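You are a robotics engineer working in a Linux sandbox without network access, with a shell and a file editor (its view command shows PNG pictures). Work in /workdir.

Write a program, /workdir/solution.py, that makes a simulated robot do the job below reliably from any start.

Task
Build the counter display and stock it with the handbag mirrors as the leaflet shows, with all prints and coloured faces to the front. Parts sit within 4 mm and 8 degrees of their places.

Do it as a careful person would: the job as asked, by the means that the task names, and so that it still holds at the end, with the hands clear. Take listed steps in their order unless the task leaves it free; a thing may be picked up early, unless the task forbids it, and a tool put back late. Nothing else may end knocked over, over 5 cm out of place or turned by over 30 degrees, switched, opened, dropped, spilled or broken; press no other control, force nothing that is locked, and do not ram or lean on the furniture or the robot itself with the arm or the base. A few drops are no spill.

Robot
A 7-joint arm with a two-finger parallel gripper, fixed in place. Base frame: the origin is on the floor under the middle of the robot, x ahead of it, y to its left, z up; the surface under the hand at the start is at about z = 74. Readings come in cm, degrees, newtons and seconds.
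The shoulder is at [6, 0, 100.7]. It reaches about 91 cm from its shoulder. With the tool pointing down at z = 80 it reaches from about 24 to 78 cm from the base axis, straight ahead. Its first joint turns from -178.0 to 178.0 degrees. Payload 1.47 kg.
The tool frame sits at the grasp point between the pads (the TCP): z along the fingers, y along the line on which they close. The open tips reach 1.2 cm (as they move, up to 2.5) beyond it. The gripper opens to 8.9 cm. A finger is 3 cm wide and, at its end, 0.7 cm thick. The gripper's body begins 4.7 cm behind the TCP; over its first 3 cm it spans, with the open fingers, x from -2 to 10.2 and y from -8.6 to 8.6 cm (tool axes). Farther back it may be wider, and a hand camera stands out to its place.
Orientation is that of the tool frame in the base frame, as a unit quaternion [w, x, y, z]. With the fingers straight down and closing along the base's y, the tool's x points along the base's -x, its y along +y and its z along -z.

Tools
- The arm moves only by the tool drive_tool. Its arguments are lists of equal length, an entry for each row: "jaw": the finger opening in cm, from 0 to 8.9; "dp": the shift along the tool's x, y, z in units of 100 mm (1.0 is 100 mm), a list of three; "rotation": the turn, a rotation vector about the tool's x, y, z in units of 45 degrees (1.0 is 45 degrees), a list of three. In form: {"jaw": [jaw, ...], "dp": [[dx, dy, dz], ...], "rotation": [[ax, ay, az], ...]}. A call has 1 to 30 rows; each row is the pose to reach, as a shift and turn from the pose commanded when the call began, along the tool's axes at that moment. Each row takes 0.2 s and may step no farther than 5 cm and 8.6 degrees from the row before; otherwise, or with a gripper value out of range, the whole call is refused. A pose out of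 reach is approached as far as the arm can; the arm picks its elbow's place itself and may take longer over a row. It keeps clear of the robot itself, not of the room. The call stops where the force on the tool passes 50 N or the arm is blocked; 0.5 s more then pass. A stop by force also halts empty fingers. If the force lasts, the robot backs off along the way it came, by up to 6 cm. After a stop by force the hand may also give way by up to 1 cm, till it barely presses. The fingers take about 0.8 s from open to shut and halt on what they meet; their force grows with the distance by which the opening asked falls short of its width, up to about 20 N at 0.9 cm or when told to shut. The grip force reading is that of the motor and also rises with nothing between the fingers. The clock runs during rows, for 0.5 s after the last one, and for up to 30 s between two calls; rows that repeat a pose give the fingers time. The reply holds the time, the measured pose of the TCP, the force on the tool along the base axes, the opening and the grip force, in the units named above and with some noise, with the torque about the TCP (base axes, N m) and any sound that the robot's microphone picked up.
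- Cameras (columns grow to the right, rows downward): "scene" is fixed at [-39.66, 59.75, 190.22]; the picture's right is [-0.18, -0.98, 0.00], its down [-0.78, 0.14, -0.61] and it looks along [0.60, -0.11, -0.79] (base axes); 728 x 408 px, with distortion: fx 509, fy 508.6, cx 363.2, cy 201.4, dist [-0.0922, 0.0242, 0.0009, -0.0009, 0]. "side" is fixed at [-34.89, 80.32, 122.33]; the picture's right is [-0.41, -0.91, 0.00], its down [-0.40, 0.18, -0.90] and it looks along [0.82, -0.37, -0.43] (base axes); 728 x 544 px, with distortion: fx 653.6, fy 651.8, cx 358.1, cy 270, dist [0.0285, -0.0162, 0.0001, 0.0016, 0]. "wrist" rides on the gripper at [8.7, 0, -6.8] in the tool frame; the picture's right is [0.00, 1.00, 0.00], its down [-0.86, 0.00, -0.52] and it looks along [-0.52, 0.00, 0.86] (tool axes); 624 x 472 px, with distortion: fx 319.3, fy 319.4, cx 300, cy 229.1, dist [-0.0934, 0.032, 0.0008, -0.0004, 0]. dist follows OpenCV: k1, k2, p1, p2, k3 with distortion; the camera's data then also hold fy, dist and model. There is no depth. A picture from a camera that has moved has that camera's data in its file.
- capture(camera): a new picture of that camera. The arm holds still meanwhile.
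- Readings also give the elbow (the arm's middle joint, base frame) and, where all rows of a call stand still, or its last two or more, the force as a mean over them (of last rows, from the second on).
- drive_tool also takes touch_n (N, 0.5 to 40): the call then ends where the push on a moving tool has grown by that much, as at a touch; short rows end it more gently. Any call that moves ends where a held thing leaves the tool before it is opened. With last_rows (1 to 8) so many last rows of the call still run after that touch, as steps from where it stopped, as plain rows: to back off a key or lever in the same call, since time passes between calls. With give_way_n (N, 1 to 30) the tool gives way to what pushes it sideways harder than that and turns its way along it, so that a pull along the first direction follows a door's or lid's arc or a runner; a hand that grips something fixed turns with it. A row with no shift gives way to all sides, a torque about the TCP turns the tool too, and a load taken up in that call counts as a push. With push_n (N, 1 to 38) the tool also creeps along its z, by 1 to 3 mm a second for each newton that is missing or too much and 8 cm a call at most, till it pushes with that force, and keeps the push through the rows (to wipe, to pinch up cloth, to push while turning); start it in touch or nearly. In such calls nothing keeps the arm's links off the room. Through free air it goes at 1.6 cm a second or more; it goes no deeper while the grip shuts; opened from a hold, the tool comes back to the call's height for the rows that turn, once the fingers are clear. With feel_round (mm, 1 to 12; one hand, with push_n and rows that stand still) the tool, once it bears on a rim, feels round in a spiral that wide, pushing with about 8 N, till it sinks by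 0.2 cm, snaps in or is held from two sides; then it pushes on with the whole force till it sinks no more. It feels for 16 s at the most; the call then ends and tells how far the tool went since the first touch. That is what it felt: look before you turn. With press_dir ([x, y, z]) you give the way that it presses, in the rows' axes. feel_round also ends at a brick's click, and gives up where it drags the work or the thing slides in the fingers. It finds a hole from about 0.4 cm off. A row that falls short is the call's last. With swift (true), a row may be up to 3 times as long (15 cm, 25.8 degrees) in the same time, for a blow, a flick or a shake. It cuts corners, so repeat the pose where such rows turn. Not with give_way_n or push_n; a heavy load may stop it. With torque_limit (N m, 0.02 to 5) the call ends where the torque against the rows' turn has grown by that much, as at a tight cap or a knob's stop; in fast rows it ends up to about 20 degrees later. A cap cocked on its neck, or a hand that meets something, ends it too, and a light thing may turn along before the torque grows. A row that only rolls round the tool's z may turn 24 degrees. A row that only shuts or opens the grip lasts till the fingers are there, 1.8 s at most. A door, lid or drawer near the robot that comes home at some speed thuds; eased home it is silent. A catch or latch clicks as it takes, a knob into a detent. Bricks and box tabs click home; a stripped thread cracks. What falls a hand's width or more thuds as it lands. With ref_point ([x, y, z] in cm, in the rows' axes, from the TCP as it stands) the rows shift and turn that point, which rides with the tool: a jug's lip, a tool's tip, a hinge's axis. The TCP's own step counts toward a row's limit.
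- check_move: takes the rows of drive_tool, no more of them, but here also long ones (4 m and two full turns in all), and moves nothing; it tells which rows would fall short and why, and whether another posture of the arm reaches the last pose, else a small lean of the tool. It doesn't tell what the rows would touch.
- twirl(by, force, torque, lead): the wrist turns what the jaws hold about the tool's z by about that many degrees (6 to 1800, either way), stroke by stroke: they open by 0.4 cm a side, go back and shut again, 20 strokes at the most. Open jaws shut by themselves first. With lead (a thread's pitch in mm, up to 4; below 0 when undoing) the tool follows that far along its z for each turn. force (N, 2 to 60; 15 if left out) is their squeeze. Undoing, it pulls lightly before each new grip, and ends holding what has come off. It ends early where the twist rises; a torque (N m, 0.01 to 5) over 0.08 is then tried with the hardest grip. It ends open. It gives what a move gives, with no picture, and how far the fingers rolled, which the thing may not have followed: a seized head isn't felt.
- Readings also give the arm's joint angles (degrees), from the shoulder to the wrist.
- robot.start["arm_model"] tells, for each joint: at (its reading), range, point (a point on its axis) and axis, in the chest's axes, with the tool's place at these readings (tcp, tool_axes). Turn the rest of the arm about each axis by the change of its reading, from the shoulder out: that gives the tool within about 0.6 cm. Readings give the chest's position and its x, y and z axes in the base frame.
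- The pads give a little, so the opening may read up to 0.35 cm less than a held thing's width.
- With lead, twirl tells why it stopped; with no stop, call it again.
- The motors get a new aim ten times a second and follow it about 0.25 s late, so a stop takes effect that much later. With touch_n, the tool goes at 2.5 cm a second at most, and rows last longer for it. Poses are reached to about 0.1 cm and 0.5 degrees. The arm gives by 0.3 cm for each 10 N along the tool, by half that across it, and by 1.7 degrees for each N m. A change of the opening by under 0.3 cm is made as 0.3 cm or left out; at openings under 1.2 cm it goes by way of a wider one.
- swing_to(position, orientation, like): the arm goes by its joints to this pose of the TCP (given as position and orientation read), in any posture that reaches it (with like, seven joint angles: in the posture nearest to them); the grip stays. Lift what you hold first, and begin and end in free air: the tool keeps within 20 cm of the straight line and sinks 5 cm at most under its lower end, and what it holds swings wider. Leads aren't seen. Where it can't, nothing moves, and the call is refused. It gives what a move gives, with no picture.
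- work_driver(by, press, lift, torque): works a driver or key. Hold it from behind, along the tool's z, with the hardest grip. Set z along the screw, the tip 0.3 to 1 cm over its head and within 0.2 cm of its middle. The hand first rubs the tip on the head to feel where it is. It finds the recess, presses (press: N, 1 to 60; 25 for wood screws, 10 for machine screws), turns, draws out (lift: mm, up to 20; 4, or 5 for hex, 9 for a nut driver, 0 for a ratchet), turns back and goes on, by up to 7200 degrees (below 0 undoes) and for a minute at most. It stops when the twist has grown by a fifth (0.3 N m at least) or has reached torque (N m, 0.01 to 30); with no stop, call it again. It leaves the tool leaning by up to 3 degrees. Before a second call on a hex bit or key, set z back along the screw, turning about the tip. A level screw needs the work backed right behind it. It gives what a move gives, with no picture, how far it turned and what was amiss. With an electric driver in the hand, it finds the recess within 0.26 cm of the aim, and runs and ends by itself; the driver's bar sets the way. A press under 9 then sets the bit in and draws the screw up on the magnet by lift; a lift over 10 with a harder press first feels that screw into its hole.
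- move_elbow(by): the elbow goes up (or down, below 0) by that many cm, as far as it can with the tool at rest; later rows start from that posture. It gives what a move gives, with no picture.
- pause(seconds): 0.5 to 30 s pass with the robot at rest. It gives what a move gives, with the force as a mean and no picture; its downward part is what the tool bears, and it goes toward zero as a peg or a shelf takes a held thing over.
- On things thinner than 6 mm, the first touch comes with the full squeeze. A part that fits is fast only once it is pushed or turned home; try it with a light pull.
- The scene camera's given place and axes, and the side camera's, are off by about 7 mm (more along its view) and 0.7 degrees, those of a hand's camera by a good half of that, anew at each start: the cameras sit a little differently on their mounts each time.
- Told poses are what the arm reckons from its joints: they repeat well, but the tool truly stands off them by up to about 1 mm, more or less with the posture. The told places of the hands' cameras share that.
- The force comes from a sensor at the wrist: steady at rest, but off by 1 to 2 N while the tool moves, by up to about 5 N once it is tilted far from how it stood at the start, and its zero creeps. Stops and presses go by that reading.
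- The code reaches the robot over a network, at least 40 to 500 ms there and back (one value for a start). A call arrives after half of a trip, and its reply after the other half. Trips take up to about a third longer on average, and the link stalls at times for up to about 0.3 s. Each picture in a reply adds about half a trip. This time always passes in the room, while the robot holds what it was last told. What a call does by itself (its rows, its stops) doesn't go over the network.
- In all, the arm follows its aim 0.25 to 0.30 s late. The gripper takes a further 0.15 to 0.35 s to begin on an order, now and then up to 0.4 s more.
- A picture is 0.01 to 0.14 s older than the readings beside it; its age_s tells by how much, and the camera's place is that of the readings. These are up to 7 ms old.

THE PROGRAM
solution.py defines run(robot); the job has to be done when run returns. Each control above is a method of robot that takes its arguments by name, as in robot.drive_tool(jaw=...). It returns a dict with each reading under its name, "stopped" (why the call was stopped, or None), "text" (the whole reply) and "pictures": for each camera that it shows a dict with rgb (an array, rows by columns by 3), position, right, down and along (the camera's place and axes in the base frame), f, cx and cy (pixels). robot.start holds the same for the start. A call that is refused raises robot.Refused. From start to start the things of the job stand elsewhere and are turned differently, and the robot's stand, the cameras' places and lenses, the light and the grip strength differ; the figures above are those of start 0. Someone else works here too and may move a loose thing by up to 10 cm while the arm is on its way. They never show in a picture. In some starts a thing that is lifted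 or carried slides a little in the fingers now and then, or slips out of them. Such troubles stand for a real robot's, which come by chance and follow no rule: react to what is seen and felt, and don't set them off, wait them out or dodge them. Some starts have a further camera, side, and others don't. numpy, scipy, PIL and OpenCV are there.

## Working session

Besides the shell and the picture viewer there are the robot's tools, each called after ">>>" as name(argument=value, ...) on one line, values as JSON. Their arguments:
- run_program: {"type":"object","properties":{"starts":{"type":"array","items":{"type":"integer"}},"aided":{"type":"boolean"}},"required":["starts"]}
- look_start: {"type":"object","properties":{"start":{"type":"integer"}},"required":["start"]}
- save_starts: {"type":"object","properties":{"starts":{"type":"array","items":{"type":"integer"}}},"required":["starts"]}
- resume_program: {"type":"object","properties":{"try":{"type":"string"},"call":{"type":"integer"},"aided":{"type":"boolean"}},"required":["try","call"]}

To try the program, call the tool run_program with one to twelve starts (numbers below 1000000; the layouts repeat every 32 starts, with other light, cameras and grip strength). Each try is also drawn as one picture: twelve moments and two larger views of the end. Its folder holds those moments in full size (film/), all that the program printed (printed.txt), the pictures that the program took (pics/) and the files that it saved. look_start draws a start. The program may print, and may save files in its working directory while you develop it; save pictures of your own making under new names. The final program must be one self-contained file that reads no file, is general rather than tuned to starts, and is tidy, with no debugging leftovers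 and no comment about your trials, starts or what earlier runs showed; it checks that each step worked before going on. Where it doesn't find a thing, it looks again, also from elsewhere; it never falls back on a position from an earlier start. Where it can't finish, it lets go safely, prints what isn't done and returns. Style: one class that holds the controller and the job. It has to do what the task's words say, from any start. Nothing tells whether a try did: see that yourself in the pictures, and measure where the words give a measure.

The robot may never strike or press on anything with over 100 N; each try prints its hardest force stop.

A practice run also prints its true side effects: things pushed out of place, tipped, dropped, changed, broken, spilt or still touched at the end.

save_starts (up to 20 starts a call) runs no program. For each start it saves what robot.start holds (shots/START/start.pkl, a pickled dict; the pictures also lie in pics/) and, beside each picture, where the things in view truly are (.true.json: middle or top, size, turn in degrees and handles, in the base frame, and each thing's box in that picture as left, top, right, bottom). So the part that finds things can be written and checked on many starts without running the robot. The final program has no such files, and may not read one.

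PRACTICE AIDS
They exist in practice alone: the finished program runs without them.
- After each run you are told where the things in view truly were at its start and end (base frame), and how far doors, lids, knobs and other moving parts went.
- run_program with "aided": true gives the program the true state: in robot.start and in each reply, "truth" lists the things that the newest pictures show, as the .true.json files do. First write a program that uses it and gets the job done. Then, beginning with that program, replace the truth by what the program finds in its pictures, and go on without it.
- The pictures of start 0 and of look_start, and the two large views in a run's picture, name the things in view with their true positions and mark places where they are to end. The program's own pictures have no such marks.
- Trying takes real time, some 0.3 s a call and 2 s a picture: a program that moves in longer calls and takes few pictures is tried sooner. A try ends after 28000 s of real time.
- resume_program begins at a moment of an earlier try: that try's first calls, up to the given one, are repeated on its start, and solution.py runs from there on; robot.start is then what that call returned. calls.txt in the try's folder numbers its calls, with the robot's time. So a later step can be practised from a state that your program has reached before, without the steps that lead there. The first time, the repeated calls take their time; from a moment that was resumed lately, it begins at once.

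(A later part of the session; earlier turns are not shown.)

```bash
cd /workdir; sed -n 620,1130p dev/core.py
```

```text
        for height in np.arange(min(self.tool[2, 3], goal[2, 3]), self.table + 56, 4.0):
            (start, first), (over, last) = self.raised(self.tool, self.joints, height), self.raised(goal, end, height)
            if start is None or over is None:
                continue
            if any(self.clearance(between(low, high, np.linspace(0, 1, 14)), obstacles) < need
                   for low, high, need in zip((self.tool, goal), (start, over), ends)):
                continue
            postures = np.linspace(first, last, 3 + int(np.abs((last - first) * [1, 1, 1, 1, 0.5, 0.5, 0.3]).max() / 0.03))
            room = min(self.clearance([self.forward(q)[0] for q in postures], obstacles),
                       self.link_clearance(postures[::3], obstacles) + 1)
            if room > 4.0:
                return start, first, over, last
            if room > best[0] + 0.5:
                best = room, (start, first, over, last)
        return best[1]

    def swing(self, goal, end):
        """Go by the joints, in legs short enough to stay close to the planned arc."""
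        legs = int(np.abs(end - self.joints)[:4].max() / (65 * DEG)) + 1
        for joints in np.linspace(self.joints, end, legs + 1)[1:]:
            pose = goal if np.allclose(joints, end) else self.forward(joints)[0]
            x, y, z, w = Rotation.from_matrix(pose[:3, :3]).as_quat().tolist()
            try:
                self.take_reply(self.robot.swing_to(position=pose[:3, 3].tolist(), orientation=[w, x, y, z],
                                                    like=(joints / DEG).tolist()))
                self.aim = self.tool if self.stopped else pose
                self.check_grip()
            except self.robot.Refused:
                n = int(np.abs(joints - self.joints).sum() / (4 * DEG)) + 2
                self.follow([self.forward(q)[0] for q in np.linspace(self.joints, joints, n)[1:]])
            if self.stopped:
                return False
        return True

    def travel(self, goal):
        """Bring the hand to the goal, clear of everything that is known."""
        end = self.posture(goal)
        if end is None:
            raise Trouble("a pose is out of reach")
        obstacles = self.obstacles()
        need = min(2.0, self.clearance([self.tool, goal], obstacles) - 0.3)
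        if np.abs(end - self.joints).max() < 35 * DEG and \
                self.clearance(between(self.tool, goal, np.linspace(0, 1, 20)), obstacles) > need:
            done = self.glide(goal)
        else:
            route = self.route(goal, end)
            if route is None:
                raise Trouble("there is no clear way")
            start, _, over, last = route
            done = (apart(self.tool, start)[0] < 0.3 or self.glide(start)) and self.swing(over, last) and self.glide(goal)
        if not done or apart(self.tool, goal)[0] > 1.0:
            raise Trouble(f"the arm did not arrive ({self.stopped})")

    # ------------------------------------------------------------ pictures and model fitting

    def view_from(self, picture, on_hand):
        told = np.eye(4)
        u, _, vt = np.linalg.svd(np.array([picture["right"], picture["down"], picture["along"]]).T)
        told[:3] = np.c_[u @ vt, picture["position"]]
        rgb = np.asarray(picture["rgb"])
        linear = cv2.GaussianBlur((rgb.astype(np.float32) / 255) ** 2.2, (0, 0), 0.65)
        return SimpleNamespace(
            rgb=rgb, linear=linear, told=told, on_hand=on_hand, tool=told @ inv(MOUNT) if on_hand else self.tool,
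            gap=self.gap, focal=np.array([picture["f"], picture.get("fy", picture["f"])]),
            centre=np.array([picture["cx"], picture["cy"]]), dist=picture.get("dist", np.zeros(5)), maps=None)

    def snap(self, camera="wrist"):
        view = self.view_from(self.robot.capture(camera=camera)["pictures"][camera], camera == "wrist")
        self.hand.rel = view.tool
        return view

    def camera(self, view):
        return view.told @ self.mount_error if view.on_hand else view.told

    def project(self, view, points, border=3):
        """Pixels of the points, and which of them are in the picture."""
        local = apply(inv(self.camera(view)), points)
        x, y = (local[..., k] / np.maximum(local[..., 2], 0.1) for k in (0, 1))
        k1, k2, p1, p2 = view.dist[:4]
        r = np.minimum(x * x + y * y, 4)
        gain = 1 + k1 * r + k2 * r * r
        pixels = np.stack([x * gain + 2 * p1 * x * y + p2 * (r + 2 * x * x),
                           y * gain + p1 * (r + 2 * y * y) + 2 * p2 * x * y], -1) * view.focal + view.centre
        size = np.array(view.rgb.shape[1::-1])
        return pixels, (local[..., 2] > 1) & ((pixels > border) & (pixels < size - 1 - border)).all(-1)

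    def blockers(self, view, but=()):
        """Boxes that hide things in this view."""
        boxes = [view.tool @ grown(hand_boxes(view.gap)[:-2], 0.12)]
        for thing in self.known():
            if not any(thing is b for b in but):
                pose = view.tool @ thing.rel if thing.on is self.hand else self.pose(thing)
                boxes.append(pose @ grown(thing.model.boxes, 0.08))
        return np.concatenate(boxes)

    def outline(self, view, edges, boxes):
        """The edge samples that the view shows: points, pixels, normals and pixel gradients."""
        camera = self.camera(view)
        points = edges[:, :3] + edges[:, 6:] * unit(np.cross(edges[:, 3:6], edges[:, :3] - camera[:3, 3]))
        pixels, shown = self.project(view, points, 5)
        along = self.project(view, points + 0.01 * edges[:, 3:6])[0] - pixels
        scale = 0.01 * view.focal[0] / np.linalg.norm(points - camera[:3, 3], axis=1)
        shown &= np.linalg.norm(along, axis=1) > 0.2 * scale
        shown[shown] = ~hidden(points[shown], camera[:3, 3], boxes)
        points, pixels, normals = points[shown], pixels[shown], unit(along[shown]) @ [[0, 1], [-1, 0]]
        trust = np.ones(len(points))
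        if len(points):
            i, j = cKDTree(pixels).query_pairs(7, output_type="ndarray").T
            across = np.abs(((pixels[i] - pixels[j]) * normals[i]).sum(1))
            crowded = (np.abs((normals[i] * normals[j]).sum(1)) > 0.97) & (across > 0.5) & (across < 2.8)
            trust[np.r_[i[crowded], j[crowded]]] = 0.2
        slope = np.stack([self.project(view, points + 0.01 * axis)[0] - pixels for axis in np.eye(3)], 2) / 0.01
        return SimpleNamespace(points=points, pixels=pixels, normals=normals, slope=slope, trust=trust)

    @staticmethod
    def pixel_motion(seen, axes):
        """Pixel shift of each sample per unit of shift and turn along the given frame's axes."""
        spin = np.cross(axes[:3, :3].T[None], (seen.points - axes[:3, 3])[:, None]).transpose(0, 2, 1)
        return np.concatenate([seen.slope @ axes[:3, :3], seen.slope @ spin], 2)

    @staticmethod
    def nearest_edges(view, seen, reach):
        """Offset (px) along each normal to the likeliest edge in the picture, and its strength, 0 to 1."""
        steps = np.arange(-np.ceil(reach) - 1, np.ceil(reach) + 1.1, 0.5)
        across = seen.pixels[:, None] + seen.normals[:, None] * steps[:, None]
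        along = seen.normals[:, None] @ [[0, 1], [-1, 0]]
        profile = sum(cv2.remap(view.linear, (across + k * along).astype(np.float32), None, cv2.INTER_LINEAR,
                                borderMode=cv2.BORDER_REPLICATE) for k in (-2, -1, 0, 1, 2)) / 5
        rise = profile[:, 2:] - profile[:, :-2]
        contrast = 116 * np.linalg.norm(rise / (profile[:, 2:-2].max(1, keepdims=True) * 0.1 + profile[:, 1:-1] + 0.004) ** 0.545, axis=2)
        rise, steps = np.linalg.norm(rise, axis=2), steps[1:-1]
        peak = (rise[:, 1:-1] >= rise[:, :-2]) & (rise[:, 1:-1] > rise[:, 2:])
        merit = peak * contrast[:, 1:-1] / (contrast[:, 1:-1] + 20) * np.exp(-(steps[1:-1] / reach) ** 2)
        rows, best = np.arange(len(merit)), merit.argmax(1) + 1
        before, top, after = (rise[rows, best + k] for k in (-1, 0, 1))
        offset = steps[best] + np.clip(0.25 * (before - after) / np.minimum(before - 2 * top + after, -1e-9), -0.5, 0.5)
        strength = contrast[rows, best] * (merit.max(1) > 0)
        return offset, strength ** 2 / (strength ** 2 + 25)

    @staticmethod
    def edge_layers(view, faint):
        """Edge strength, 0 to 1, for each of eight directions of the normal; and where it is at its crest."""
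        image = cv2.GaussianBlur(view.rgb.astype(np.float32), (0, 0), 0.9)
        gx, gy = (cv2.Sobel(image, cv2.CV_32F, *d, scale=1 / 8) for d in ((1, 0), (0, 1)))
        xx, xy, yy = (gx * gx).sum(2), (gx * gy).sum(2), (gy * gy).sum(2)
        angle, power = np.arctan2(2 * xy, xx - yy), xx + yy
        layers = [power / (power + faint) * np.clip(np.cos(angle - k * np.pi / 4), 0, 1) ** 3 for k in range(8)]
        return np.array(layers, np.float32), power > 0.55 * cv2.dilate(power, np.ones((3, 3)))

    def edge_maps(self, view):
        """Edge evidence for each direction, at three degrees of blur."""
        if view.maps is None:
            layers = self.edge_layers(view, 60)[0]
            view.maps = np.array([[cv2.GaussianBlur(layer, (0, 0), blur) - 0.7 * cv2.blur(layer, (31, 31)) for layer in layers]
                                  for blur in (4.0, 2.0, 0.8)], np.float16)
        return view.maps

    def best_shift(self, sights, spread):
        """Search the spread for the small motion that lays the samples on the most edges."""
        tracks = []
        for view, seen, motion in sights:
            pick = self.random.permutation(len(motion))[:160]
            layer = np.round(np.arctan2(*seen.normals[pick].T[::-1]) / (np.pi / 8)).astype(int) % 8
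            tracks.append((self.edge_maps(view), layer, seen.pixels[pick], motion[pick], seen.trust[pick] ** 0.3))
        total = sum(track[4].sum() for track in tracks)
        shifts = np.r_[np.zeros((1, 6)), self.random.uniform(-2.2, 2.2, (4000, 6)) * spread]
        for level, keep, scatter in ((0, 60, 0.35), (1, 30, 0.18), (1, 15, 0.08), (2, 8, 0.04), (2, 1, 0)):
            score = -0.004 * ((shifts / spread) ** 2).sum(1)
            for maps, layer, pixels, motion, trust in tracks:
                spots = np.clip(pixels[:, :, None] + motion @ shifts.T + 0.5, 0, np.array(maps.shape[:1:-1])[:, None] - 1).astype(int)
                score += trust @ maps[level, layer[:, None], spots[:, 1], spots[:, 0]].astype(np.float32) / total
            shifts = shifts[np.argsort(-score)[:keep]]
            best = shifts[0]
            shifts = np.r_[shifts, np.repeat(shifts, 1500 // keep, 0) + self.random.normal(0, scatter, (1500 // keep * keep, 6)) * spread]
        return best

    def fit(self, group, views, spread, axes=None, start=None, calibrate=False, hunt=True):
        """Fit group[0], with the other things of the group riding along, to the views.

        spread is the doubt in its pose (cm and degrees) along the axes, which are its own
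        unless given; for a held thing, poses are in the tool frame. Returns the pose, the share
        of edges found, how many were in sight, and the doubt that remains.
        """
        thing, held = group[0], group[0].on is self.hand
        rels = [inv(self.pose(thing)) @ self.pose(t) for t in group]
        edges = np.vstack([moved(rel, t.model.edges) for rel, t in zip(rels, group)])
        boxes = grown(np.concatenate([rel @ t.model.boxes for rel, t in zip(rels, group)]), -0.015)
        pose = prior = start if start is not None else thing.rel if held else self.pose(thing)
        axes = prior if axes is None else axes
        spread = np.array(spread, float) * [1, 1, 1, DEG, DEG, DEG]
        doubt = np.r_[spread, 0.4, 0.4, 0.5, 0.6 * DEG, 0.6 * DEG, 0.6 * DEG] if calibrate else spread
        others = [self.blockers(view, group) for view in views]

        def sights():
            for view, blockers in zip(views, others):
                origin = view.tool if held else np.eye(4)
                seen = self.outline(view, moved(origin @ pose, edges), np.concatenate([origin @ pose @ boxes, blockers]))
                if len(seen.points):
                    yield view, seen, self.pixel_motion(seen, origin @ axes)

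        first = list(sights())
        if sum(len(motion) for _, _, motion in first) < 12:
            return SimpleNamespace(pose=pose, share=0.0, count=0, doubt=np.diag(spread ** 2))
        blur = max(np.percentile(np.linalg.norm(motion * spread, axis=(1, 2)), 80) for _, _, motion in first)
        if blur > 2.5 and hunt and not calibrate:
            pose = axes @ twist(self.best_shift(first, spread)) @ inv(axes) @ pose
        for reach in (6, 5, 4, 3, 2, 2) if calibrate else (4, 3, 2, 1.6, 1.6):
            rows, offsets, weights, trust = [np.zeros((0, len(doubt)))], [[]], [[]], [[]]
            for view, seen, motion in sights():
                lead = np.zeros(seen.pixels.shape)
                if reach == 6:
                    lead = motion @ self.best_shift([(view, seen, motion)], np.array([0.7, 0.7, 0.5, 0.005, 0.005, 0.015]))
                if calibrate:
                    motion = np.concatenate([motion, -self.pixel_motion(seen, self.camera(view))], 2)
                seen.pixels += lead
                offset, strength = self.nearest_edges(view, seen, reach)
                offset += (lead * seen.normals).sum(1)
                rows.append((seen.normals[:, :, None] * motion).sum(1))
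                offsets.append(offset), weights.append(strength), trust.append(seen.trust)
            rows, offsets, weights, trust = (np.concatenate(v) for v in (rows, offsets, weights, trust))
            drift = np.r_[untwist(inv(axes) @ pose @ inv(prior) @ axes), untwist(self.mount_error)][:len(doubt)]
            step = np.zeros(len(doubt))
            for _ in range(4):
                miss = offsets - rows @ step
                weight = weights * trust / (1 + (miss / (0.3 * reach)) ** 2) ** 1.5 / (0.6 ** 2 * max(1, len(rows) / 150))
                normal = rows.T @ (rows * weight[:, None]) + np.diag(doubt ** -2)
                step = np.linalg.solve(normal, rows.T @ (weight * offsets) - drift / doubt ** 2)
            pose = axes @ twist(step[:6]) @ inv(axes) @ pose
            if calibrate:
                self.mount_error = self.mount_error @ twist(step[6:])
        share = (trust * weights * np.exp(-(miss / 1.1) ** 4)).sum() / max(trust.sum(), 1)
        return SimpleNamespace(pose=pose, share=share, count=len(rows), doubt=np.linalg.inv(normal)[:6, :6])

    def vantage(self, target, azimuth, pitch, distance):
        """Tool pose from which the hand camera looks at the target, pitch degrees down."""
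        tool = downward(azimuth, 58.84 - pitch)
        camera = tool @ MOUNT
        return frame(*(np.asarray(target) - camera[:3, 2] * distance - camera[:3, 3])) @ tool

    # ------------------------------------------------------------ finding things

    def overview(self, azimuths, radius=47.0):
        """Pictures from high above the counter, in these directions from the shoulder."""
< truncated lines 244-269 >
...view is not None]
        return views if len(views) > 1 else views + self.overview((azimuth - 15, azimuth + 15))

    def colours_at(self, view, points, but=()):
        """Colours, taken against the counter, of those of the points that the view shows."""
        pixels, shown = self.project(view, points)
        shown &= ~hidden(points, self.camera(view)[:3, 3], self.blockers(view, but))
        columns, rows = np.round(pixels[shown]).astype(int).T
        return log_colour(view.linear[rows, columns]) - self.counter

    def read_counter(self, views, centre, reach):
        """Take the commonest near-grey colour on the counter round the centre as the reference for all colours."""
        points = np.c_[centre + self.random.uniform(-reach, reach, (4000, 2)), np.full(4000, self.table)]
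        colours = np.vstack([self.colours_at(view, points) for view in views]) + self.counter
        near = (np.abs(colours[:, 1:]) < 0.4).all(1)
        for _ in range(5):
            self.counter = np.median(colours[near], 0)
            near = (np.abs(colours - self.counter) < (0.35, 0.08, 0.08)).all(1)

    def cues(self, thing, rest):
        """For each colour of the thing, as it lies in the given way: points that have it and points that do not."""
        if thing.kind in ("leaflet", "plan"):
            return [("white", *thing.model.probes)]
        cues = []
        for colour, parts in LOOKS[thing.kind].items():
            boxes = rest @ thing.model.boxes[parts]
            low, high = corners(boxes).min((0, 1)), corners(boxes).max((0, 1))
            points = self.random.uniform(low - (2.5, 2.5, 0), high + (2.5, 2.5, 0), (20000, 3))
            layers = 1 if high[2] - low[2] < 3 or colour == "white" else 4
            points[:, 2] = high[2] - 0.15 - self.random.integers(layers, size=len(points)) * (high[2] - low[2]) / 5
            riders = [rest @ inv(self.pose(thing)) @ self.pose(t) @ t.model.boxes for t in self.family(thing)[1:]]
            if riders:
                points = points[~hidden(points, np.array([0, 0, 500.0]), np.concatenate(riders))]
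            beside = within(points, grown(boxes, 2.0)) & ~within(points, grown(boxes, 0.7))
            cues.append((colour, points[within(points, boxes)][:90], points[beside][:90]))
        return cues

    def colour_map(self, views, colour, grid, heights):
        """For each height over the counter, how much of the colour the views show above the grid's points."""
        sums = {z: np.zeros((2, *grid.shape[:2]), np.float32) for z in heights}
        coarse, index = grid[::4, ::4], np.dstack(np.indices(grid.shape[:2], np.float32)[::-1] / 4)
        for view in views:
            match = likeness(log_colour(view.linear) - self.counter, colour)
            image = np.dstack([match, np.ones(match.shape)]).astype(np.float32)
            for outline in self.project(view, corners(view.tool @ grown(hand_boxes(view.gap)[:10], 0.2)))[0]:
                cv2.fillConvexPoly(image, cv2.convexHull(outline.astype(np.int32)), (0, 0))
            for z, total in sums.items():
                pixels = self.project(view, np.dstack([coarse, np.full(coarse.shape[:2], self.table + z)]))[0]
                pixels = cv2.remap(pixels.astype(np.float32), index, None, cv2.INTER_LINEAR, borderMode=cv2.BORDER_REPLICATE)
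                total += np.moveaxis(cv2.remap(image, pixels, None, cv2.INTER_LINEAR), 2, 0)
        return {z: match / (seen + 0.1) for z, (match, seen) in sums.items()}

    def propose(self, thing, views, rest, centre, radius, taken):
        """Poses near the centre, outside the taken boxes, at which the pictures have the thing's colours in its shape."""
        cues = self.cues(thing, rest)
        points = np.vstack([group for cue in cues for group in cue[1:]])
        margin, size = int(2 * np.linalg.norm(points[:, :2], axis=1).max()) + 2, int(4 * radius)
        span = (np.arange(size + 2 * margin) - margin) / 2 - radius
        grid = np.stack(np.meshgrid(span + centre[0], span + centre[1], indexing="ij"), -1)
        probes = []
        for colour, inside, beside in cues:
            maps = self.colour_map(views, colour, grid, {*inside[:, 2], *beside[:, 2]})
            probes += [(maps[p[2]], sign / len(group) / len(cues)) for sign, group in ((1, inside), (-1, beside)) for p in group]
        best, best_yaw = np.zeros((2, size, size), np.float32)
        for yaw in range(0, 360, 5):
            score = np.zeros((size, size), np.float32)
            cells = np.round(2 * apply(turn("z", yaw), points)[:, :2]).astype(int) + margin
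            for (i, j), (layer, weight) in zip(cells, probes):
                score += weight * layer[i:i + size, j:j + size]
            best_yaw[score > best] = yaw
            best = np.maximum(best, score)
        spots, found = grid[margin:-margin, margin:-margin], []
        best[np.abs(np.linalg.norm(spots - self.shoulder[:2], axis=2) - 60) > 42] = 0
        extent = np.maximum(np.abs(cues[0][1][:, :2]).max(0) * 0.6, 2.0)
        while len(found) < 8 and best.max() > max(0.1, 0.6 * found[0][0] if found else 0):
            peak = np.unravel_index(best.argmax(), best.shape)
            place = frame(*spots[peak], self.table, best_yaw[peak])
            if gap_between(place @ rest @ thing.model.boxes, taken) > 0:
                found.append((best[peak], place @ rest))
            best[(np.abs((spots - spots[peak]) @ place[:2, :2]) < extent).all(2)] = 0
        return found

    def locate(self, thing, views):
        """Look for a thing that stands on the counter, away from all that is known; whether it was found."""
        group, options = self.family(thing), []
        others = grown(self.obstacles(group + self.of_kind("sign rack") * (thing.kind == "header"))[:-1], -0.5)
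        spread = (1.5 if thing.kind == "step" else 0.6, 0.6, 0.3 if thing.kind == "header" else 0.1, 0.3, 0.3, 2)
        for score, pose in self.propose(thing, views, np.eye(4), *WORKPLACE, others):
            for spin in (0, 180) if thing.kind in ("base", "parts rack", "sign rack") else (0,):
                thing.rel = pose @ turn("z", spin)
                fit = self.fit(group, views, spread)
                options.append((fit.share * min(1, fit.count / 60), score, fit.pose))
        share, score, thing.rel = max(options, key=lambda o: o[0] + 0.5 * o[1], default=(0, 0, NOWHERE))
        if share < 0.4:
            thing.rel = NOWHERE
        return share >= 0.4

    def calibrate(self, overview):
        """Measure the base, the counter's height and the hand camera's place from pictures all round the base."""
        middle = apply(self.pose(self.base), [0, 0, DECK])
        views = [self.look_at(middle, heading(middle - self.shoulder) + swing, pitch, 26)
                 for swing, pitch in ((-110, 60), (-170, 55), (100, 80), (30, 55))]
        views = [view for view in views if view is not None] + overview
        self.base.rel = self.fit([self.base], views, (0.4, 0.4, 0.3, 0.1, 0.1, 1), calibrate=True).pose
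        fit = max((self.fit([self.base], views, (0.05, 0.05, 0.05, 0.1, 0.1, 0.2), start=self.base.rel @ turn("z", spin))
                   for spin in (0, 180)), key=lambda f: f.share)
        self.base.rel = fit.pose
        fit = self.fit([self.base], views, (0.1, 0.1, 0.2, 0.1, 0.1, 0.3), calibrate=True)
        if fit.share < 0.6:
            raise Trouble("the base cannot be measured")
        self.base.rel, self.table = fit.pose, fit.pose[2, 3]

    def face_at(self, part, pose, views, names):
        """Which of the named tints the views show where the part's front would be in this pose; None if they miss it."""
        facing = [v for v in views if unit(self.camera(v)[:3, 3] - pose[:3, 3]) @ pose[:3, 1] < -0.2]
        colours = np.vstack([self.colours_at(v, apply(pose, FRONTS[part.kind]), [part]) for v in facing] + [np.zeros((0, 3))])
        if len(colours) < 12:
            return None
        tint, count = colours[:, 1:].mean(0), None if part.lost else 1
        return min(names, key=lambda name: np.linalg.norm((tint - TINTS[name][:count]) * (2, 1), axis=1).min())

    def read_front(self, part, views):
        """Turn the part's model the way it faces and give a mirror its colour; whether the views show that."""
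        names = (*MIRRORS, "mirror") if part.kind in MIRRORS else (part.kind, "blank")
        for spin in (0, 180):
            face = self.face_at(part, self.pose(part) @ turn("z", spin), views, names)
            if face == "blank":
                part.rel = part.rel @ turn("z", spin + 180)
                return True
            if face in MODELS:
                part.kind, part.model, part.rel = face, MODELS[face], part.rel @ turn("z", spin)
                return True
        return False

    def read_fronts(self, parts):
        """Look at the parts from either side till it is clear which way each of them faces."""
        target = np.mean([apply(self.pose(part), [0, 0, 2.5]) for part in parts], 0)
        normal = self.pose(parts[0])[:3, 1]
        azimuth = heading(normal * np.sign(normal @ (target - self.shoulder)))
        views = []
        for spin, pitch in ((0, 55), (180, 55), (30, 45), (150, 65)):
            view = self.look_at(target, azimuth + spin, pitch, 26)
            if view is not None:
                self.refresh(self.root(parts[0]), view)
                views.append(view)
                parts = [part for part in parts if not self.read_front(part, views)]
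            if not parts:
                return
        raise Trouble(f"the front of a {parts[0].kind} is not to be seen")

    def take_stock(self, views, optional):
        """Find everything that the job needs in the views, and the cards that stand in the way."""
        self.things, self.mount_error = [], np.eye(4)
        self.read_counter(views, np.array([55, 5]), 25)
        for kind in ("base", "leaflet", "plan", "parts rack", "mirror rack", "sign rack", "step", "step", "step", "header"):
            thing = self.add(kind, NOWHERE)
            for part, rel in CONTENTS.get(kind, ()):
                self.add(part, rel, thing)
            if not self.locate(thing, views) and kind not in optional:
                raise Trouble(f"the {kind} is not to be seen")
            if kind == "base":
                self.base = thing
                thing.rel = self.fit([thing], views, (0.5, 0.5, 0.05, 0.1, 0.1, 1), calibrate=True).pose
                self.read_counter(views, thing.rel[:2, 3] + 4 * unit(thing.rel[:2, 3]), 20)
        self.things = [t for t in self.things if t.rel is not NOWHERE]
        self.calibrate(views)
        standing = [t for t in self.things if t.on is None]
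        for thing in standing[1:]:
            thing.rel = self.fit(self.family(thing), views, (0.3, 0.3, 0.1, 0.2, 0.2, 0.7)).pose
        self.area = np.array([t.rel[:2, 3] for t in standing])
        header, rack = self.of_kind("header")[0], self.of_kind("sign rack")[0]
        if apart(self.pose(header), self.pose(rack) @ HEADER_SLOT)[0] < 1.2:
            header.on, header.rel = rack, HEADER_SLOT
        for parts in (self.of_kind("ticket"), [header], self.of_kind(*MIRRORS)):
            self.read_fronts(parts)

    def survey(self):
        """Take stock of the counter, from other places each time that something is missed; whether that worked."""
        self.glide(frame(z=10) @ self.aim)
        for azimuths, radius, optional in ((range(-55, 96, 30), 47, ()), (range(-70, 111, 30), 40, ()),
                                           (range(-62, 104, 27), 52, ("leaflet", "plan"))):
            try:
                self.take_stock(self.overview(azimuths, radius), optional)
                return True
            except Trouble as trouble:
                print(f"Survey: {trouble}.")
        return False

    # ------------------------------------------------------------ keeping track

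    def lose(self, thing, why):
        """Note that a thing has to be looked for; till then it counts as standing at or under its last place."""
        thing.rel = thing.last = self.pose(thing)
        if thing.on is self.hand:
            thing.rel = frame(z=min(0, self.table + 2 - apply(thing.last, thing.model.hull)[:, 2].min())) @ thing.last
        thing.on, thing.lost, thing.searches = None, True, 0
        raise Trouble(f"the {thing.kind} {why}")

    def refresh(self, thing, view):
        """Update the place of a thing that rests on the counter, with all that it carries."""
        fit = self.fit(self.family(thing), [view], (0.25, 0.25, 0.06, 0.15, 0.15, 1.0), frame(*self.middle(thing)))
        if fit.count >= 40:
            if fit.share < thing.least_share:
                self.lose(thing, "is not where it was")
            thing.rel = fit.pose

    def refine(self, part, view):
        """Update the place of a part within the play of its seat; False if the view shows that it is not there."""
        fit = self.fit(self.family(part), [view], (0.08, 0.08, 0.03, 0.4, 0.4, 0.6))
        if fit.share > 0.45:
            self.put(part, fit.pose, part.on)
        return fit.count < 40 or fit.share >= part.least_share

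    def track(self, thing, view):
        """Check that a thing is in its place, and update that."""
        self.refresh(self.root(thing), view)
        if thing.on is not None and not self.refine(thing, view):
            self.lose(thing, "is not in its place")

    def check_hold(self, part, view):
        """Measure how the part lies in the fingers: as it was gripped, slid down, or swung round."""
        pinch, lean = self.grip.pinch, heading(-self.tool[2, [2, 0]]) / 2
        down, twisting = pinch @ turn("y", lean), 4 if part.kind in MIRRORS else 0.5
        best = self.fit([part], [view], (0.02, 0.08, 0.015, 0.4, 0.2, 0.5), pinch, self.hold)
        sliding = (0.03 + 0.5 * abs(np.sin(lean * DEG)), 0.08, 0.45, 0.3 + 0.3 * twisting, 1.0, twisting)
        for spread, axes, drop in ((sliding, down, 0.6), ((0.3, 0.1, 0.3, 0.7, 9, 1.0), pinch, 0)):
            fit = self.fit([part], [view], spread, axes, axes @ frame(z=drop) @ inv(axes) @ self.hold)
            if fit.share > best.share + (0.05 if part.loose else 0.15):
                best = fit
            if best.share > 0.55 and not part.loose:
                break
        part.rel = best.pose
        return best.count < 40 or best.share > 0.35

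    # ------------------------------------------------------------ looking for what is lost

    def new_edges(self, view, kind, blurs):
        """Edge maps without the edges that the hand and the known things account for; those on the cards count less."""
        known, printed = np.zeros((2, *view.rgb.shape[:2]), np.uint8)
        for patch in self.project(view, corners(view.tool @ grown(hand_boxes(view.gap)[:10], 0.1)))[0]:
            cv2.fillConvexPoly(known, cv2.convexHull(patch.astype(np.int32)), 1)
        for thing in self.known():
            pose = view.tool @ thing.rel if thing.on is self.hand else self.pose(thing)
```

```bash
cd /workdir; sed -n 1130,1400p dev/core.py
```

```text
            pose = view.tool @ thing.rel if thing.on is self.hand else self.pose(thing)
            boxes = np.concatenate([pose @ grown(thing.model.boxes, -0.015), self.blockers(view, [thing])])
            seen = self.outline(view, moved(pose, thing.model.edges), boxes)
            along = seen.normals @ [[0, 5], [-5, 0]]
            cv2.polylines(known, np.stack([seen.pixels - along, seen.pixels + along], 1).round().astype(np.int32), False, 1, 4)
            if thing.kind not in RESTS:
                face = np.mgrid[-1:1:30j, -1:0, -1:1:30j].reshape(3, -1).T
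                pixels, shown = self.project(view, apply(pose @ thing.model.boxes[0], face), -60)
                if shown.any():
                    cv2.fillConvexPoly(printed, cv2.convexHull(pixels[shown].astype(np.int32)), 1)
        layers, crest = self.edge_layers(view, 25)
        layers *= (crest & (known == 0)) * (1 - 0.6 * printed)
        if kind == "post":
            layers *= 0.3 + 0.7 * cv2.dilate(likeness(log_colour(view.linear) - self.counter, "brass"), np.ones((7, 7)))
        maps = np.empty((len(blurs), *layers.shape), np.float16)
        for (level, blur), (k, layer) in product(enumerate(blurs), enumerate(layers)):
            wide = cv2.dilate(layer, cv2.getStructuringElement(cv2.MORPH_ELLIPSE, (2 * blur - 1,) * 2))
            maps[level, k] = cv2.GaussianBlur(wide, (0, 0), 0.8 * blur) - 0.7 * cv2.blur(wide, (8 * blur + 21,) * 2)
        return maps

    def evidence(self, views, maps, edges, turns, places, balance):
        """How well the edges lie on the maps in each pose; balance discounts finds that all run one way."""
        scores = np.zeros(len(turns))
        for first in range(0, len(turns), 3000):
            some = slice(first, first + 3000)
            points, tangents = (edges[:, k:k + 3] @ turns[some].transpose(0, 2, 1) for k in (0, 3))
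            points += places[some, None]
            for view, layers in zip(views, maps):
                camera = self.camera(view)
                normals = unit(np.cross(tangents, points - camera[:3, 3]))
                pixels, shown = self.project(view, points + edges[:, 6:] * normals)
                layer = np.round(np.arctan2(normals @ camera[:3, 1], normals @ camera[:3, 0]) / (np.pi / 8)).astype(int) % 8
                spots = (pixels * shown[..., None] + 0.5).astype(int)
                found = (layers[layer, spots[..., 1], spots[..., 0]] * shown).astype(np.float32)
                scores[some] += found.mean(1) - balance * np.abs((found * np.exp(0.25j * np.pi * np.arange(8))[layer]).mean(1))
        return scores

    def tumbled(self, part, views, centre, radius):
        """Poses near the centre in which the part, lying or leaning anyhow, accounts for edges that nothing else does."""
        random, n = self.random, int(min(50000 + 8000 * radius, 300000))
        hull, edges = part.model.hull - part.model.middle, moved(frame(*-part.model.middle), part.model.edges)
        size = np.linalg.norm(hull, axis=1).max()
        turns = Rotation.from_rotvec(random.normal(size=(n, 3)) * random.choice([0, 0.15, 0.5], (n, 1)))
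        turns = turns * Rotation.create_group("O")[random.integers(24, size=n)]
        turns = (Rotation.from_rotvec(random.uniform(0, 2 * np.pi, (n, 1)) * [0, 0, 1]) * turns).as_matrix()
        places = np.c_[centre[:2] + random.normal(0, radius / 2, (n, 2)), np.full(n, self.table)]
        toppled = slice(n // 3)
        falls = random.normal(0, (0.8, 0.8, 0.2), places[toppled].shape)
        turns[toppled] = Rotation.from_rotvec(falls).as_matrix() @ part.rel[:3, :3]
        places[toppled, :2] = (places[toppled] + 2 * centre)[:, :2] / 3 + (radius > 4) * size / 2 * np.cross(falls, [0, 0, 1])[:, :2]
        feet = places + random.normal(0, size / 3, (n, 3))
        others = np.concatenate([self.pose(t) @ t.model.boxes for t in self.known() if t.on is not self.hand])
        for other, top in zip(others, corners(others)[..., 2].max(1)):
            feet[:, 2] = other[2, 3]
            borne = within(feet, other[None]) & (random.random(n) < (0.85 if top < self.table + 3 else 0.3))
            places[borne, 2] = np.maximum(places[borne, 2], top)
        places[:, 2] -= (turns[:, 2] @ hull.T).min(1)
        maps = [self.new_edges(view, part.kind, (round(1.3 * size), 3, 2, 1)) for view in views]
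        for level, samples, keep, scatter in ((0, 30, 3000, 0.13 * size), (0, 50, 1500, 0.09 * size), (1, 50, 800, 0.35),
                                              (1, 60, 300, 0.25), (2, 80, 150, 0.15), (2, 100, 100, 0.1), (2, 100, 60, 0.06),
                                              (3, 150, 8, 0)):
            some = edges[random.permutation(len(edges))[:samples]]
            scores = self.evidence(views, [m[level] for m in maps], some, turns, places, 0.0 if part.kind == "post" else 0.7)
            order = np.argsort(-scores)
            order = order[~within(places[order], others) & (places[order, 2] > self.table)]
            cells = np.c_[places / 1.2, turns[:, :, 1:].reshape(-1, 6) / 0.5].round()[order]
            order = order[np.sort(np.unique(cells, axis=0, return_index=True)[1])][:keep]
            turns, places = turns[order], places[order]
            if scatter:
                parents = np.repeat(np.arange(len(order)), 12000 // keep)
                noise = random.normal(0, scatter, (len(parents), 6))
                turns = np.r_[turns, turns[parents] @ Rotation.from_rotvec(noise[:, 3:] / levers(part.model)).as_matrix()]
                places = np.r_[places, places[parents] + noise[:, :3]]
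        return [np.r_[np.c_[r, p - r @ part.model.middle], [[0, 0, 0, 1]]] for r, p in zip(turns, places)]

    def fit_guess(self, thing, views, pose, spread, hunt=True):
        """Fit a thing from a guess at its pose; the fit's weight grows with the edges found."""
        fit = self.fit(self.family(thing), views, spread, frame(*apply(pose, thing.model.middle)), pose, hunt=hunt)
        fit.weight = (fit.share - 0.3) * np.sqrt(fit.count)
        return fit

    def polish(self, thing, views, pose, tries):
        """The best of several fits that start close to the pose."""
        middle, spread = frame(*thing.model.middle), (0.3, 0.3, 0.3, 8, 8, 8)
        best = self.fit_guess(thing, views, pose, spread, False)
        for _ in range(tries):
            nudge = twist(self.random.normal(0, np.r_[0.1, 0.1, 0.1, 0.25 / levers(thing.model)]))
            fit = self.fit_guess(thing, views, best.pose @ middle @ nudge @ inv(middle), spread, False)
            best = max(best, fit, key=lambda f: f.weight)
        return best

    def settle(self, part, views, fit):
        """The fit of the part resting squarely on what is under it, if the views allow that; else the given fit."""
        pose, middle = fit.pose, apply(fit.pose, part.model.middle)
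        rest = max(RESTS[part.kind], key=lambda r: r[2, :3] @ pose[2, :3])
        others = np.concatenate([self.pose(t) @ t.model.boxes for t in self.known() if t.on is None])
        tops = [top for other, top in zip(others, corners(others)[..., 2].max(1))
                if within(np.array([[*middle[:2], other[2, 3]]]), other[None])[0]]
        flat = frame(*middle[:2], max([self.table] + tops), heading(pose[:3, :3] @ rest[0, :3])) @ rest
        if apart(flat, pose)[1] < 12 and abs(apply(flat, part.model.middle)[2] - middle[2]) < 0.5:
            square = self.fit_guess(part, views, flat, (0.15, 0.15, 0.06, 0.1, 0.1, 2))
            if square.share > fit.share - 0.04:
                return square
        return fit

    def search(self, thing, views, centre, radius):
        """The best fit of a lost thing to the views: where it was, anywhere by its colours, or close by in any attitude."""
        guesses = [(pose, (0.2, 0.2, 0.15, 1, 1, 1)) for pose in (thing.rel, *thing.hints)]
        if thing.kind in LOOKS:
            taken = grown(self.obstacles([t for t in self.things if self.root(t).lost])[:-1], -0.5)
            for rest in RESTS[thing.kind]:
                proposals = self.propose(thing, views, rest, centre[:2], radius + 2, taken)[:3]
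                guesses += [(pose, (0.8, 0.8, 0.1, 0.3, 0.3, 2)) for _, pose in proposals]
        if thing.kind in GRIPS:
            guesses += [(pose, (0.1, 0.1, 0.1, 1, 1, 1)) for pose in self.tumbled(thing, views, centre, radius)]
        return max((self.fit_guess(thing, views, *guess) for guess in guesses), key=lambda fit: fit.weight)

    def right_way_round(self, thing, views):
        """Of the thing's pose and its half turns, the fit that agrees best with edges, faces and how it stood before."""
        bulk = frame(*thing.model.solid[0, :3, 3]) if thing.kind in ("post", *MIRRORS) else frame(*thing.model.middle)
        flips = [bulk @ turn(axis, 180) @ inv(bulk) for axis in ("zxy" if thing.kind in GRIPS else "z")]
        starts = [thing.rel @ flip @ frame(z=slide) for flip in [np.eye(4)] + flips
                  for slide in ((0, 3, -3) if thing.kind == "post" else (0,))]
        fits = [self.fit_guess(thing, views, pose, (0.2, 0.2, 0.2, 1.5, 1.5, 1.5)) for pose in starts]
        fits = [self.polish(thing, views, fit.pose, 4) for fit in fits] if thing.kind in GRIPS else fits
        habit = 0.1 if thing.kind in ("ticket", "header", "mirror rack") else 0.01
        back = "mirror" if thing.kind in MIRRORS else "blank"

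        def merit(fit):
            score = fit.weight / max(1, *(f.weight for f in fits))
            score += habit * (np.trace(fit.pose[:3, :3].T @ thing.last[:3, :3]) + fit.pose[2, 2])
            for pose, due in ((fit.pose, thing.kind), (fit.pose @ flips[0], back)) if thing.kind in FRONTS else ():
                face = self.face_at(thing, pose, views, (thing.kind, back))
                score += 0 if face is None else 0.3 if face == due else -0.3
            return score

        fit = max(fits, key=merit)
        if thing.kind in GRIPS:
            fit = self.polish(thing, views, fit.pose, 15)
            if thing.kind == "post":
                fit.pose = fit.pose @ turn("z", heading(fit.pose[2, :2]) - 90)
            fit = self.settle(thing, views, fit)
        return fit

    def find(self, thing):
        """Look for a lost thing near its last place, then from other sides and farther off; whether it was found."""
        centre, ghost = np.r_[apply(thing.last, thing.model.middle)[:2], self.table + 1], thing.rel
        swing, thing.searches = 25 * thing.searches, thing.searches + 1
        sure, best = 0.45 if thing.kind == "mirror rack" else 0.62, None
        if not self.held:
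            self.set_jaw(8.9)
        self.take_reply(self.robot.pause(seconds=2))
        for radius, distance in ((12, 32), (22, 42), (WORKPLACE[1], None)):
            if distance is None:
                views = self.overview(range(swing - 70, 100, 30))
            else:
                views = self.look_round(centre, distance, swing + 4 * (radius - 12))
            fit = self.search(thing, views, centre, radius)
            if fit.share > 0.35:
                thing.rel = fit.pose
                views = self.look_round(self.middle(thing), 18 + np.ptp(thing.model.hull, axis=0).max() / 2, swing - 30)
                thing.rel = self.search(thing, views, self.middle(thing), 3).pose
                fit = self.right_way_round(thing, views)
                if fit.count > 60 and fit.share > (best.share if best else sure - 0.06 - 0.04 * thing.searches):
                    best = fit
                thing.rel = best.pose if best else ghost
            if best and best.share > sure:
                break
        if best:
            self.take_as_found(thing, best.pose)
        else:
            thing.rel = NOWHERE if thing.kind in GRIPS else ghost
            print(f"The {thing.kind} is not to be found.")
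        return best is not None

    def take_as_found(self, thing, pose):
        if apart(pose, thing.last)[0] < 0.3:
            thing.least_share *= 0.75
        thing.rel, thing.lost, thing.loose = pose, False, thing.kind in GRIPS

    # ------------------------------------------------------------ planning a move

    def seat_pose(self, seat):
        """Where the part is to stand, from the present places of the things that carry it."""
        poses = [self.pose(host.part) @ rel for host, rel in seat.hosts]
        if len(poses) == 1:
            return poses[0]
        left, right = (p[:3, 3] for p in poses)
        return frame(*(left + right) / 2, heading(right - left))

    def station(self, seat, spin, cost=0.0):
        """A place to set a part down; spin is the part's pose in the seat, give is how far the tips may seem to sink in."""
        return SimpleNamespace(name=seat.name, seat=seat, spin=spin, pose=self.seat_pose(seat) @ spin, wider=0.0, cost=cost,
                               give=0.0 if seat.depth else 0.2)

    def stances(self, part):
        """Stations at which a part can be gripped; a header on the counter may be tipped by the fingers."""
        tips = (0, -26, -18, -10, 10, 18, 26) if part.kind == "header" and part.on is None and part.rel[2, 2] > 0.9 else (0,)
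        spins = [frame(y=-0.6 * np.sign(tip)) @ turn("x", tip) @ frame(y=0.6 * np.sign(tip)) for tip in tips]
        give = part.loose * (0.2 + max(0, self.table - apply(self.pose(part), part.model.hull)[:, 2].min()))
        return [SimpleNamespace(name=id(part), seat=None, spin=spin, pose=self.pose(part) @ spin, wider=0.17 * abs(tip),
                                cost=bool(tip) + 0.05 * abs(tip), give=give) for tip, spin in zip(tips, spins)]

    def stopovers(self, part):
        """Stations at which a part can be left for a new grip: free slots of its rack, and free spots on the counter."""
        def seat(name, host, rel, depth):
            return SimpleNamespace(name=name, hosts=[(SimpleNamespace(part=host), rel)], depth=depth)

        stations, obstacles = [], self.obstacles([part])[:-1]
        for rack in self.of_kind(*CONTENTS):
            for k, (kind, rel) in enumerate(CONTENTS[rack.kind]):
                if GRIPS[kind] is GRIPS[part.kind] and not rack.lost and \
                        gap_between(rack.rel @ rel @ part.model.solid, self.obstacles([part, rack])[:-1]) > 0.2:
                    slot = seat(f"slot {k}", rack, rel, rack.model.hull[:, 2].max() - apply(rel, part.model.hull)[:, 2].min())
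                    stations += [self.station(slot, turn("z", a), 1.0) for a in SYMMETRY.get(part.kind, (0, 180))]
        spots = self.random.dirichlet(np.full(len(self.area), 0.25), 300) @ self.area
        merit = np.array([gap_between(frame(*spot, self.table) @ box(-1, 1, -1, 1, 0, 20)[None], obstacles, 14) for spot in spots])
        merit -= 0.4 * np.maximum(np.abs(np.linalg.norm(spots - self.shoulder[:2], axis=1) - 48) - 6, 0)
        for k in range(3):
            spot = spots[merit.argmax()]
            merit[np.linalg.norm(spots - spot, axis=1) < 10] = -np.inf
            ground = seat(f"spot {k}", None, frame(*spot, self.table), 0.0)
            for rest, yaw in product(RESTS[part.kind], range(0, 360, 30)):
                extent = np.ptp(apply(rest, part.model.hull), axis=0)
                station = self.station(ground, turn("z", yaw) @ rest, 0.5 * extent[2] / extent[:2].min())
                if gap_between(station.pose @ part.model.solid, obstacles) > 2:
                    stations.append(station)
        return stations

    def station_cost(self, part, station, grip, obstacles):
        """How hard it is to hold the part there with this grip, to come and go along the fingers, and to lift it."""
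        tool, depth = station.pose @ grip.tool, DEPTH[part.kind]
        back, lifted = tool @ frame(z=-STANDOFF), frame(z=depth + 1.5) @ tool
        obstacles = frame(z=-station.give) @ obstacles
        room = min(self.clearance(between(tool, back, [0, 0.3, 0.6, 1]), obstacles, grip.opening + station.wider, []),
                   self.clearance([tool, lifted, frame(z=depth + 4) @ tool], obstacles, grip.width, []))
        joints = self.posture(tool) if room > 0.02 else None
        if joints is None or any(self.inverse(pose, joints) is None for pose in (back, lifted)):
            return np.inf
        if self.link_clearance([joints], obstacles) < 0.5:
            return np.inf
        cost = 0.5 * self.strain(joints) + 0.25 / (room + 0.05) + 2 * max(0, 0.5 - room)
        if part.kind == "post" and station.seat is not None:
            cost += hidden(apply(station.pose, [[0, 0, depth + 0.3]]), (tool @ MOUNT)[:3, 3], obstacles)[0]
        return cost

    @staticmethod
    def cheapest_way(costs, handling, starts, goals, moves):
        """Total cost and (station, grip) pairs, two a move, from one of the first stations to one of the last."""
        count = len(costs)
        spent, ways, best = np.where(np.arange(count) < starts, 0, np.inf), [[]] * count, (np.inf, [])
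        for _ in range(moves):
            taking = spent[:, None] + costs
            leaving = taking.min(0) + handling + costs
            sources, spent = taking.argmin(0), leaving.min(1)
            ways = [ways[sources[g]] + [(sources[g], g), (s, g)] for s, g in enumerate(leaving.argmin(1))]
            goal = count - goals + spent[-goals:].argmin()
            best = min(best, (spent[goal], ways[goal]))
            spent = spent + 5
            spent[:starts] = spent[-goals:] = np.inf
        return best

    def plan_move(self, part, goals, stopovers=()):
        """The first move of the cheapest way to bring the part to one of the goals; or None.

        Each station's cost is guessed at first, and worked out only when it lies on the way that looks best.
        """
        grips, starts, obstacles = GRIPS[part.kind], self.stances(part), self.obstacles([part])
        stations = [*starts, *stopovers, *goals]
        poses = np.array([station.pose for station in stations])
        hands = [corners(grip.tool @ hand_boxes(grip.width)).reshape(-1, 3) for grip in grips]
```

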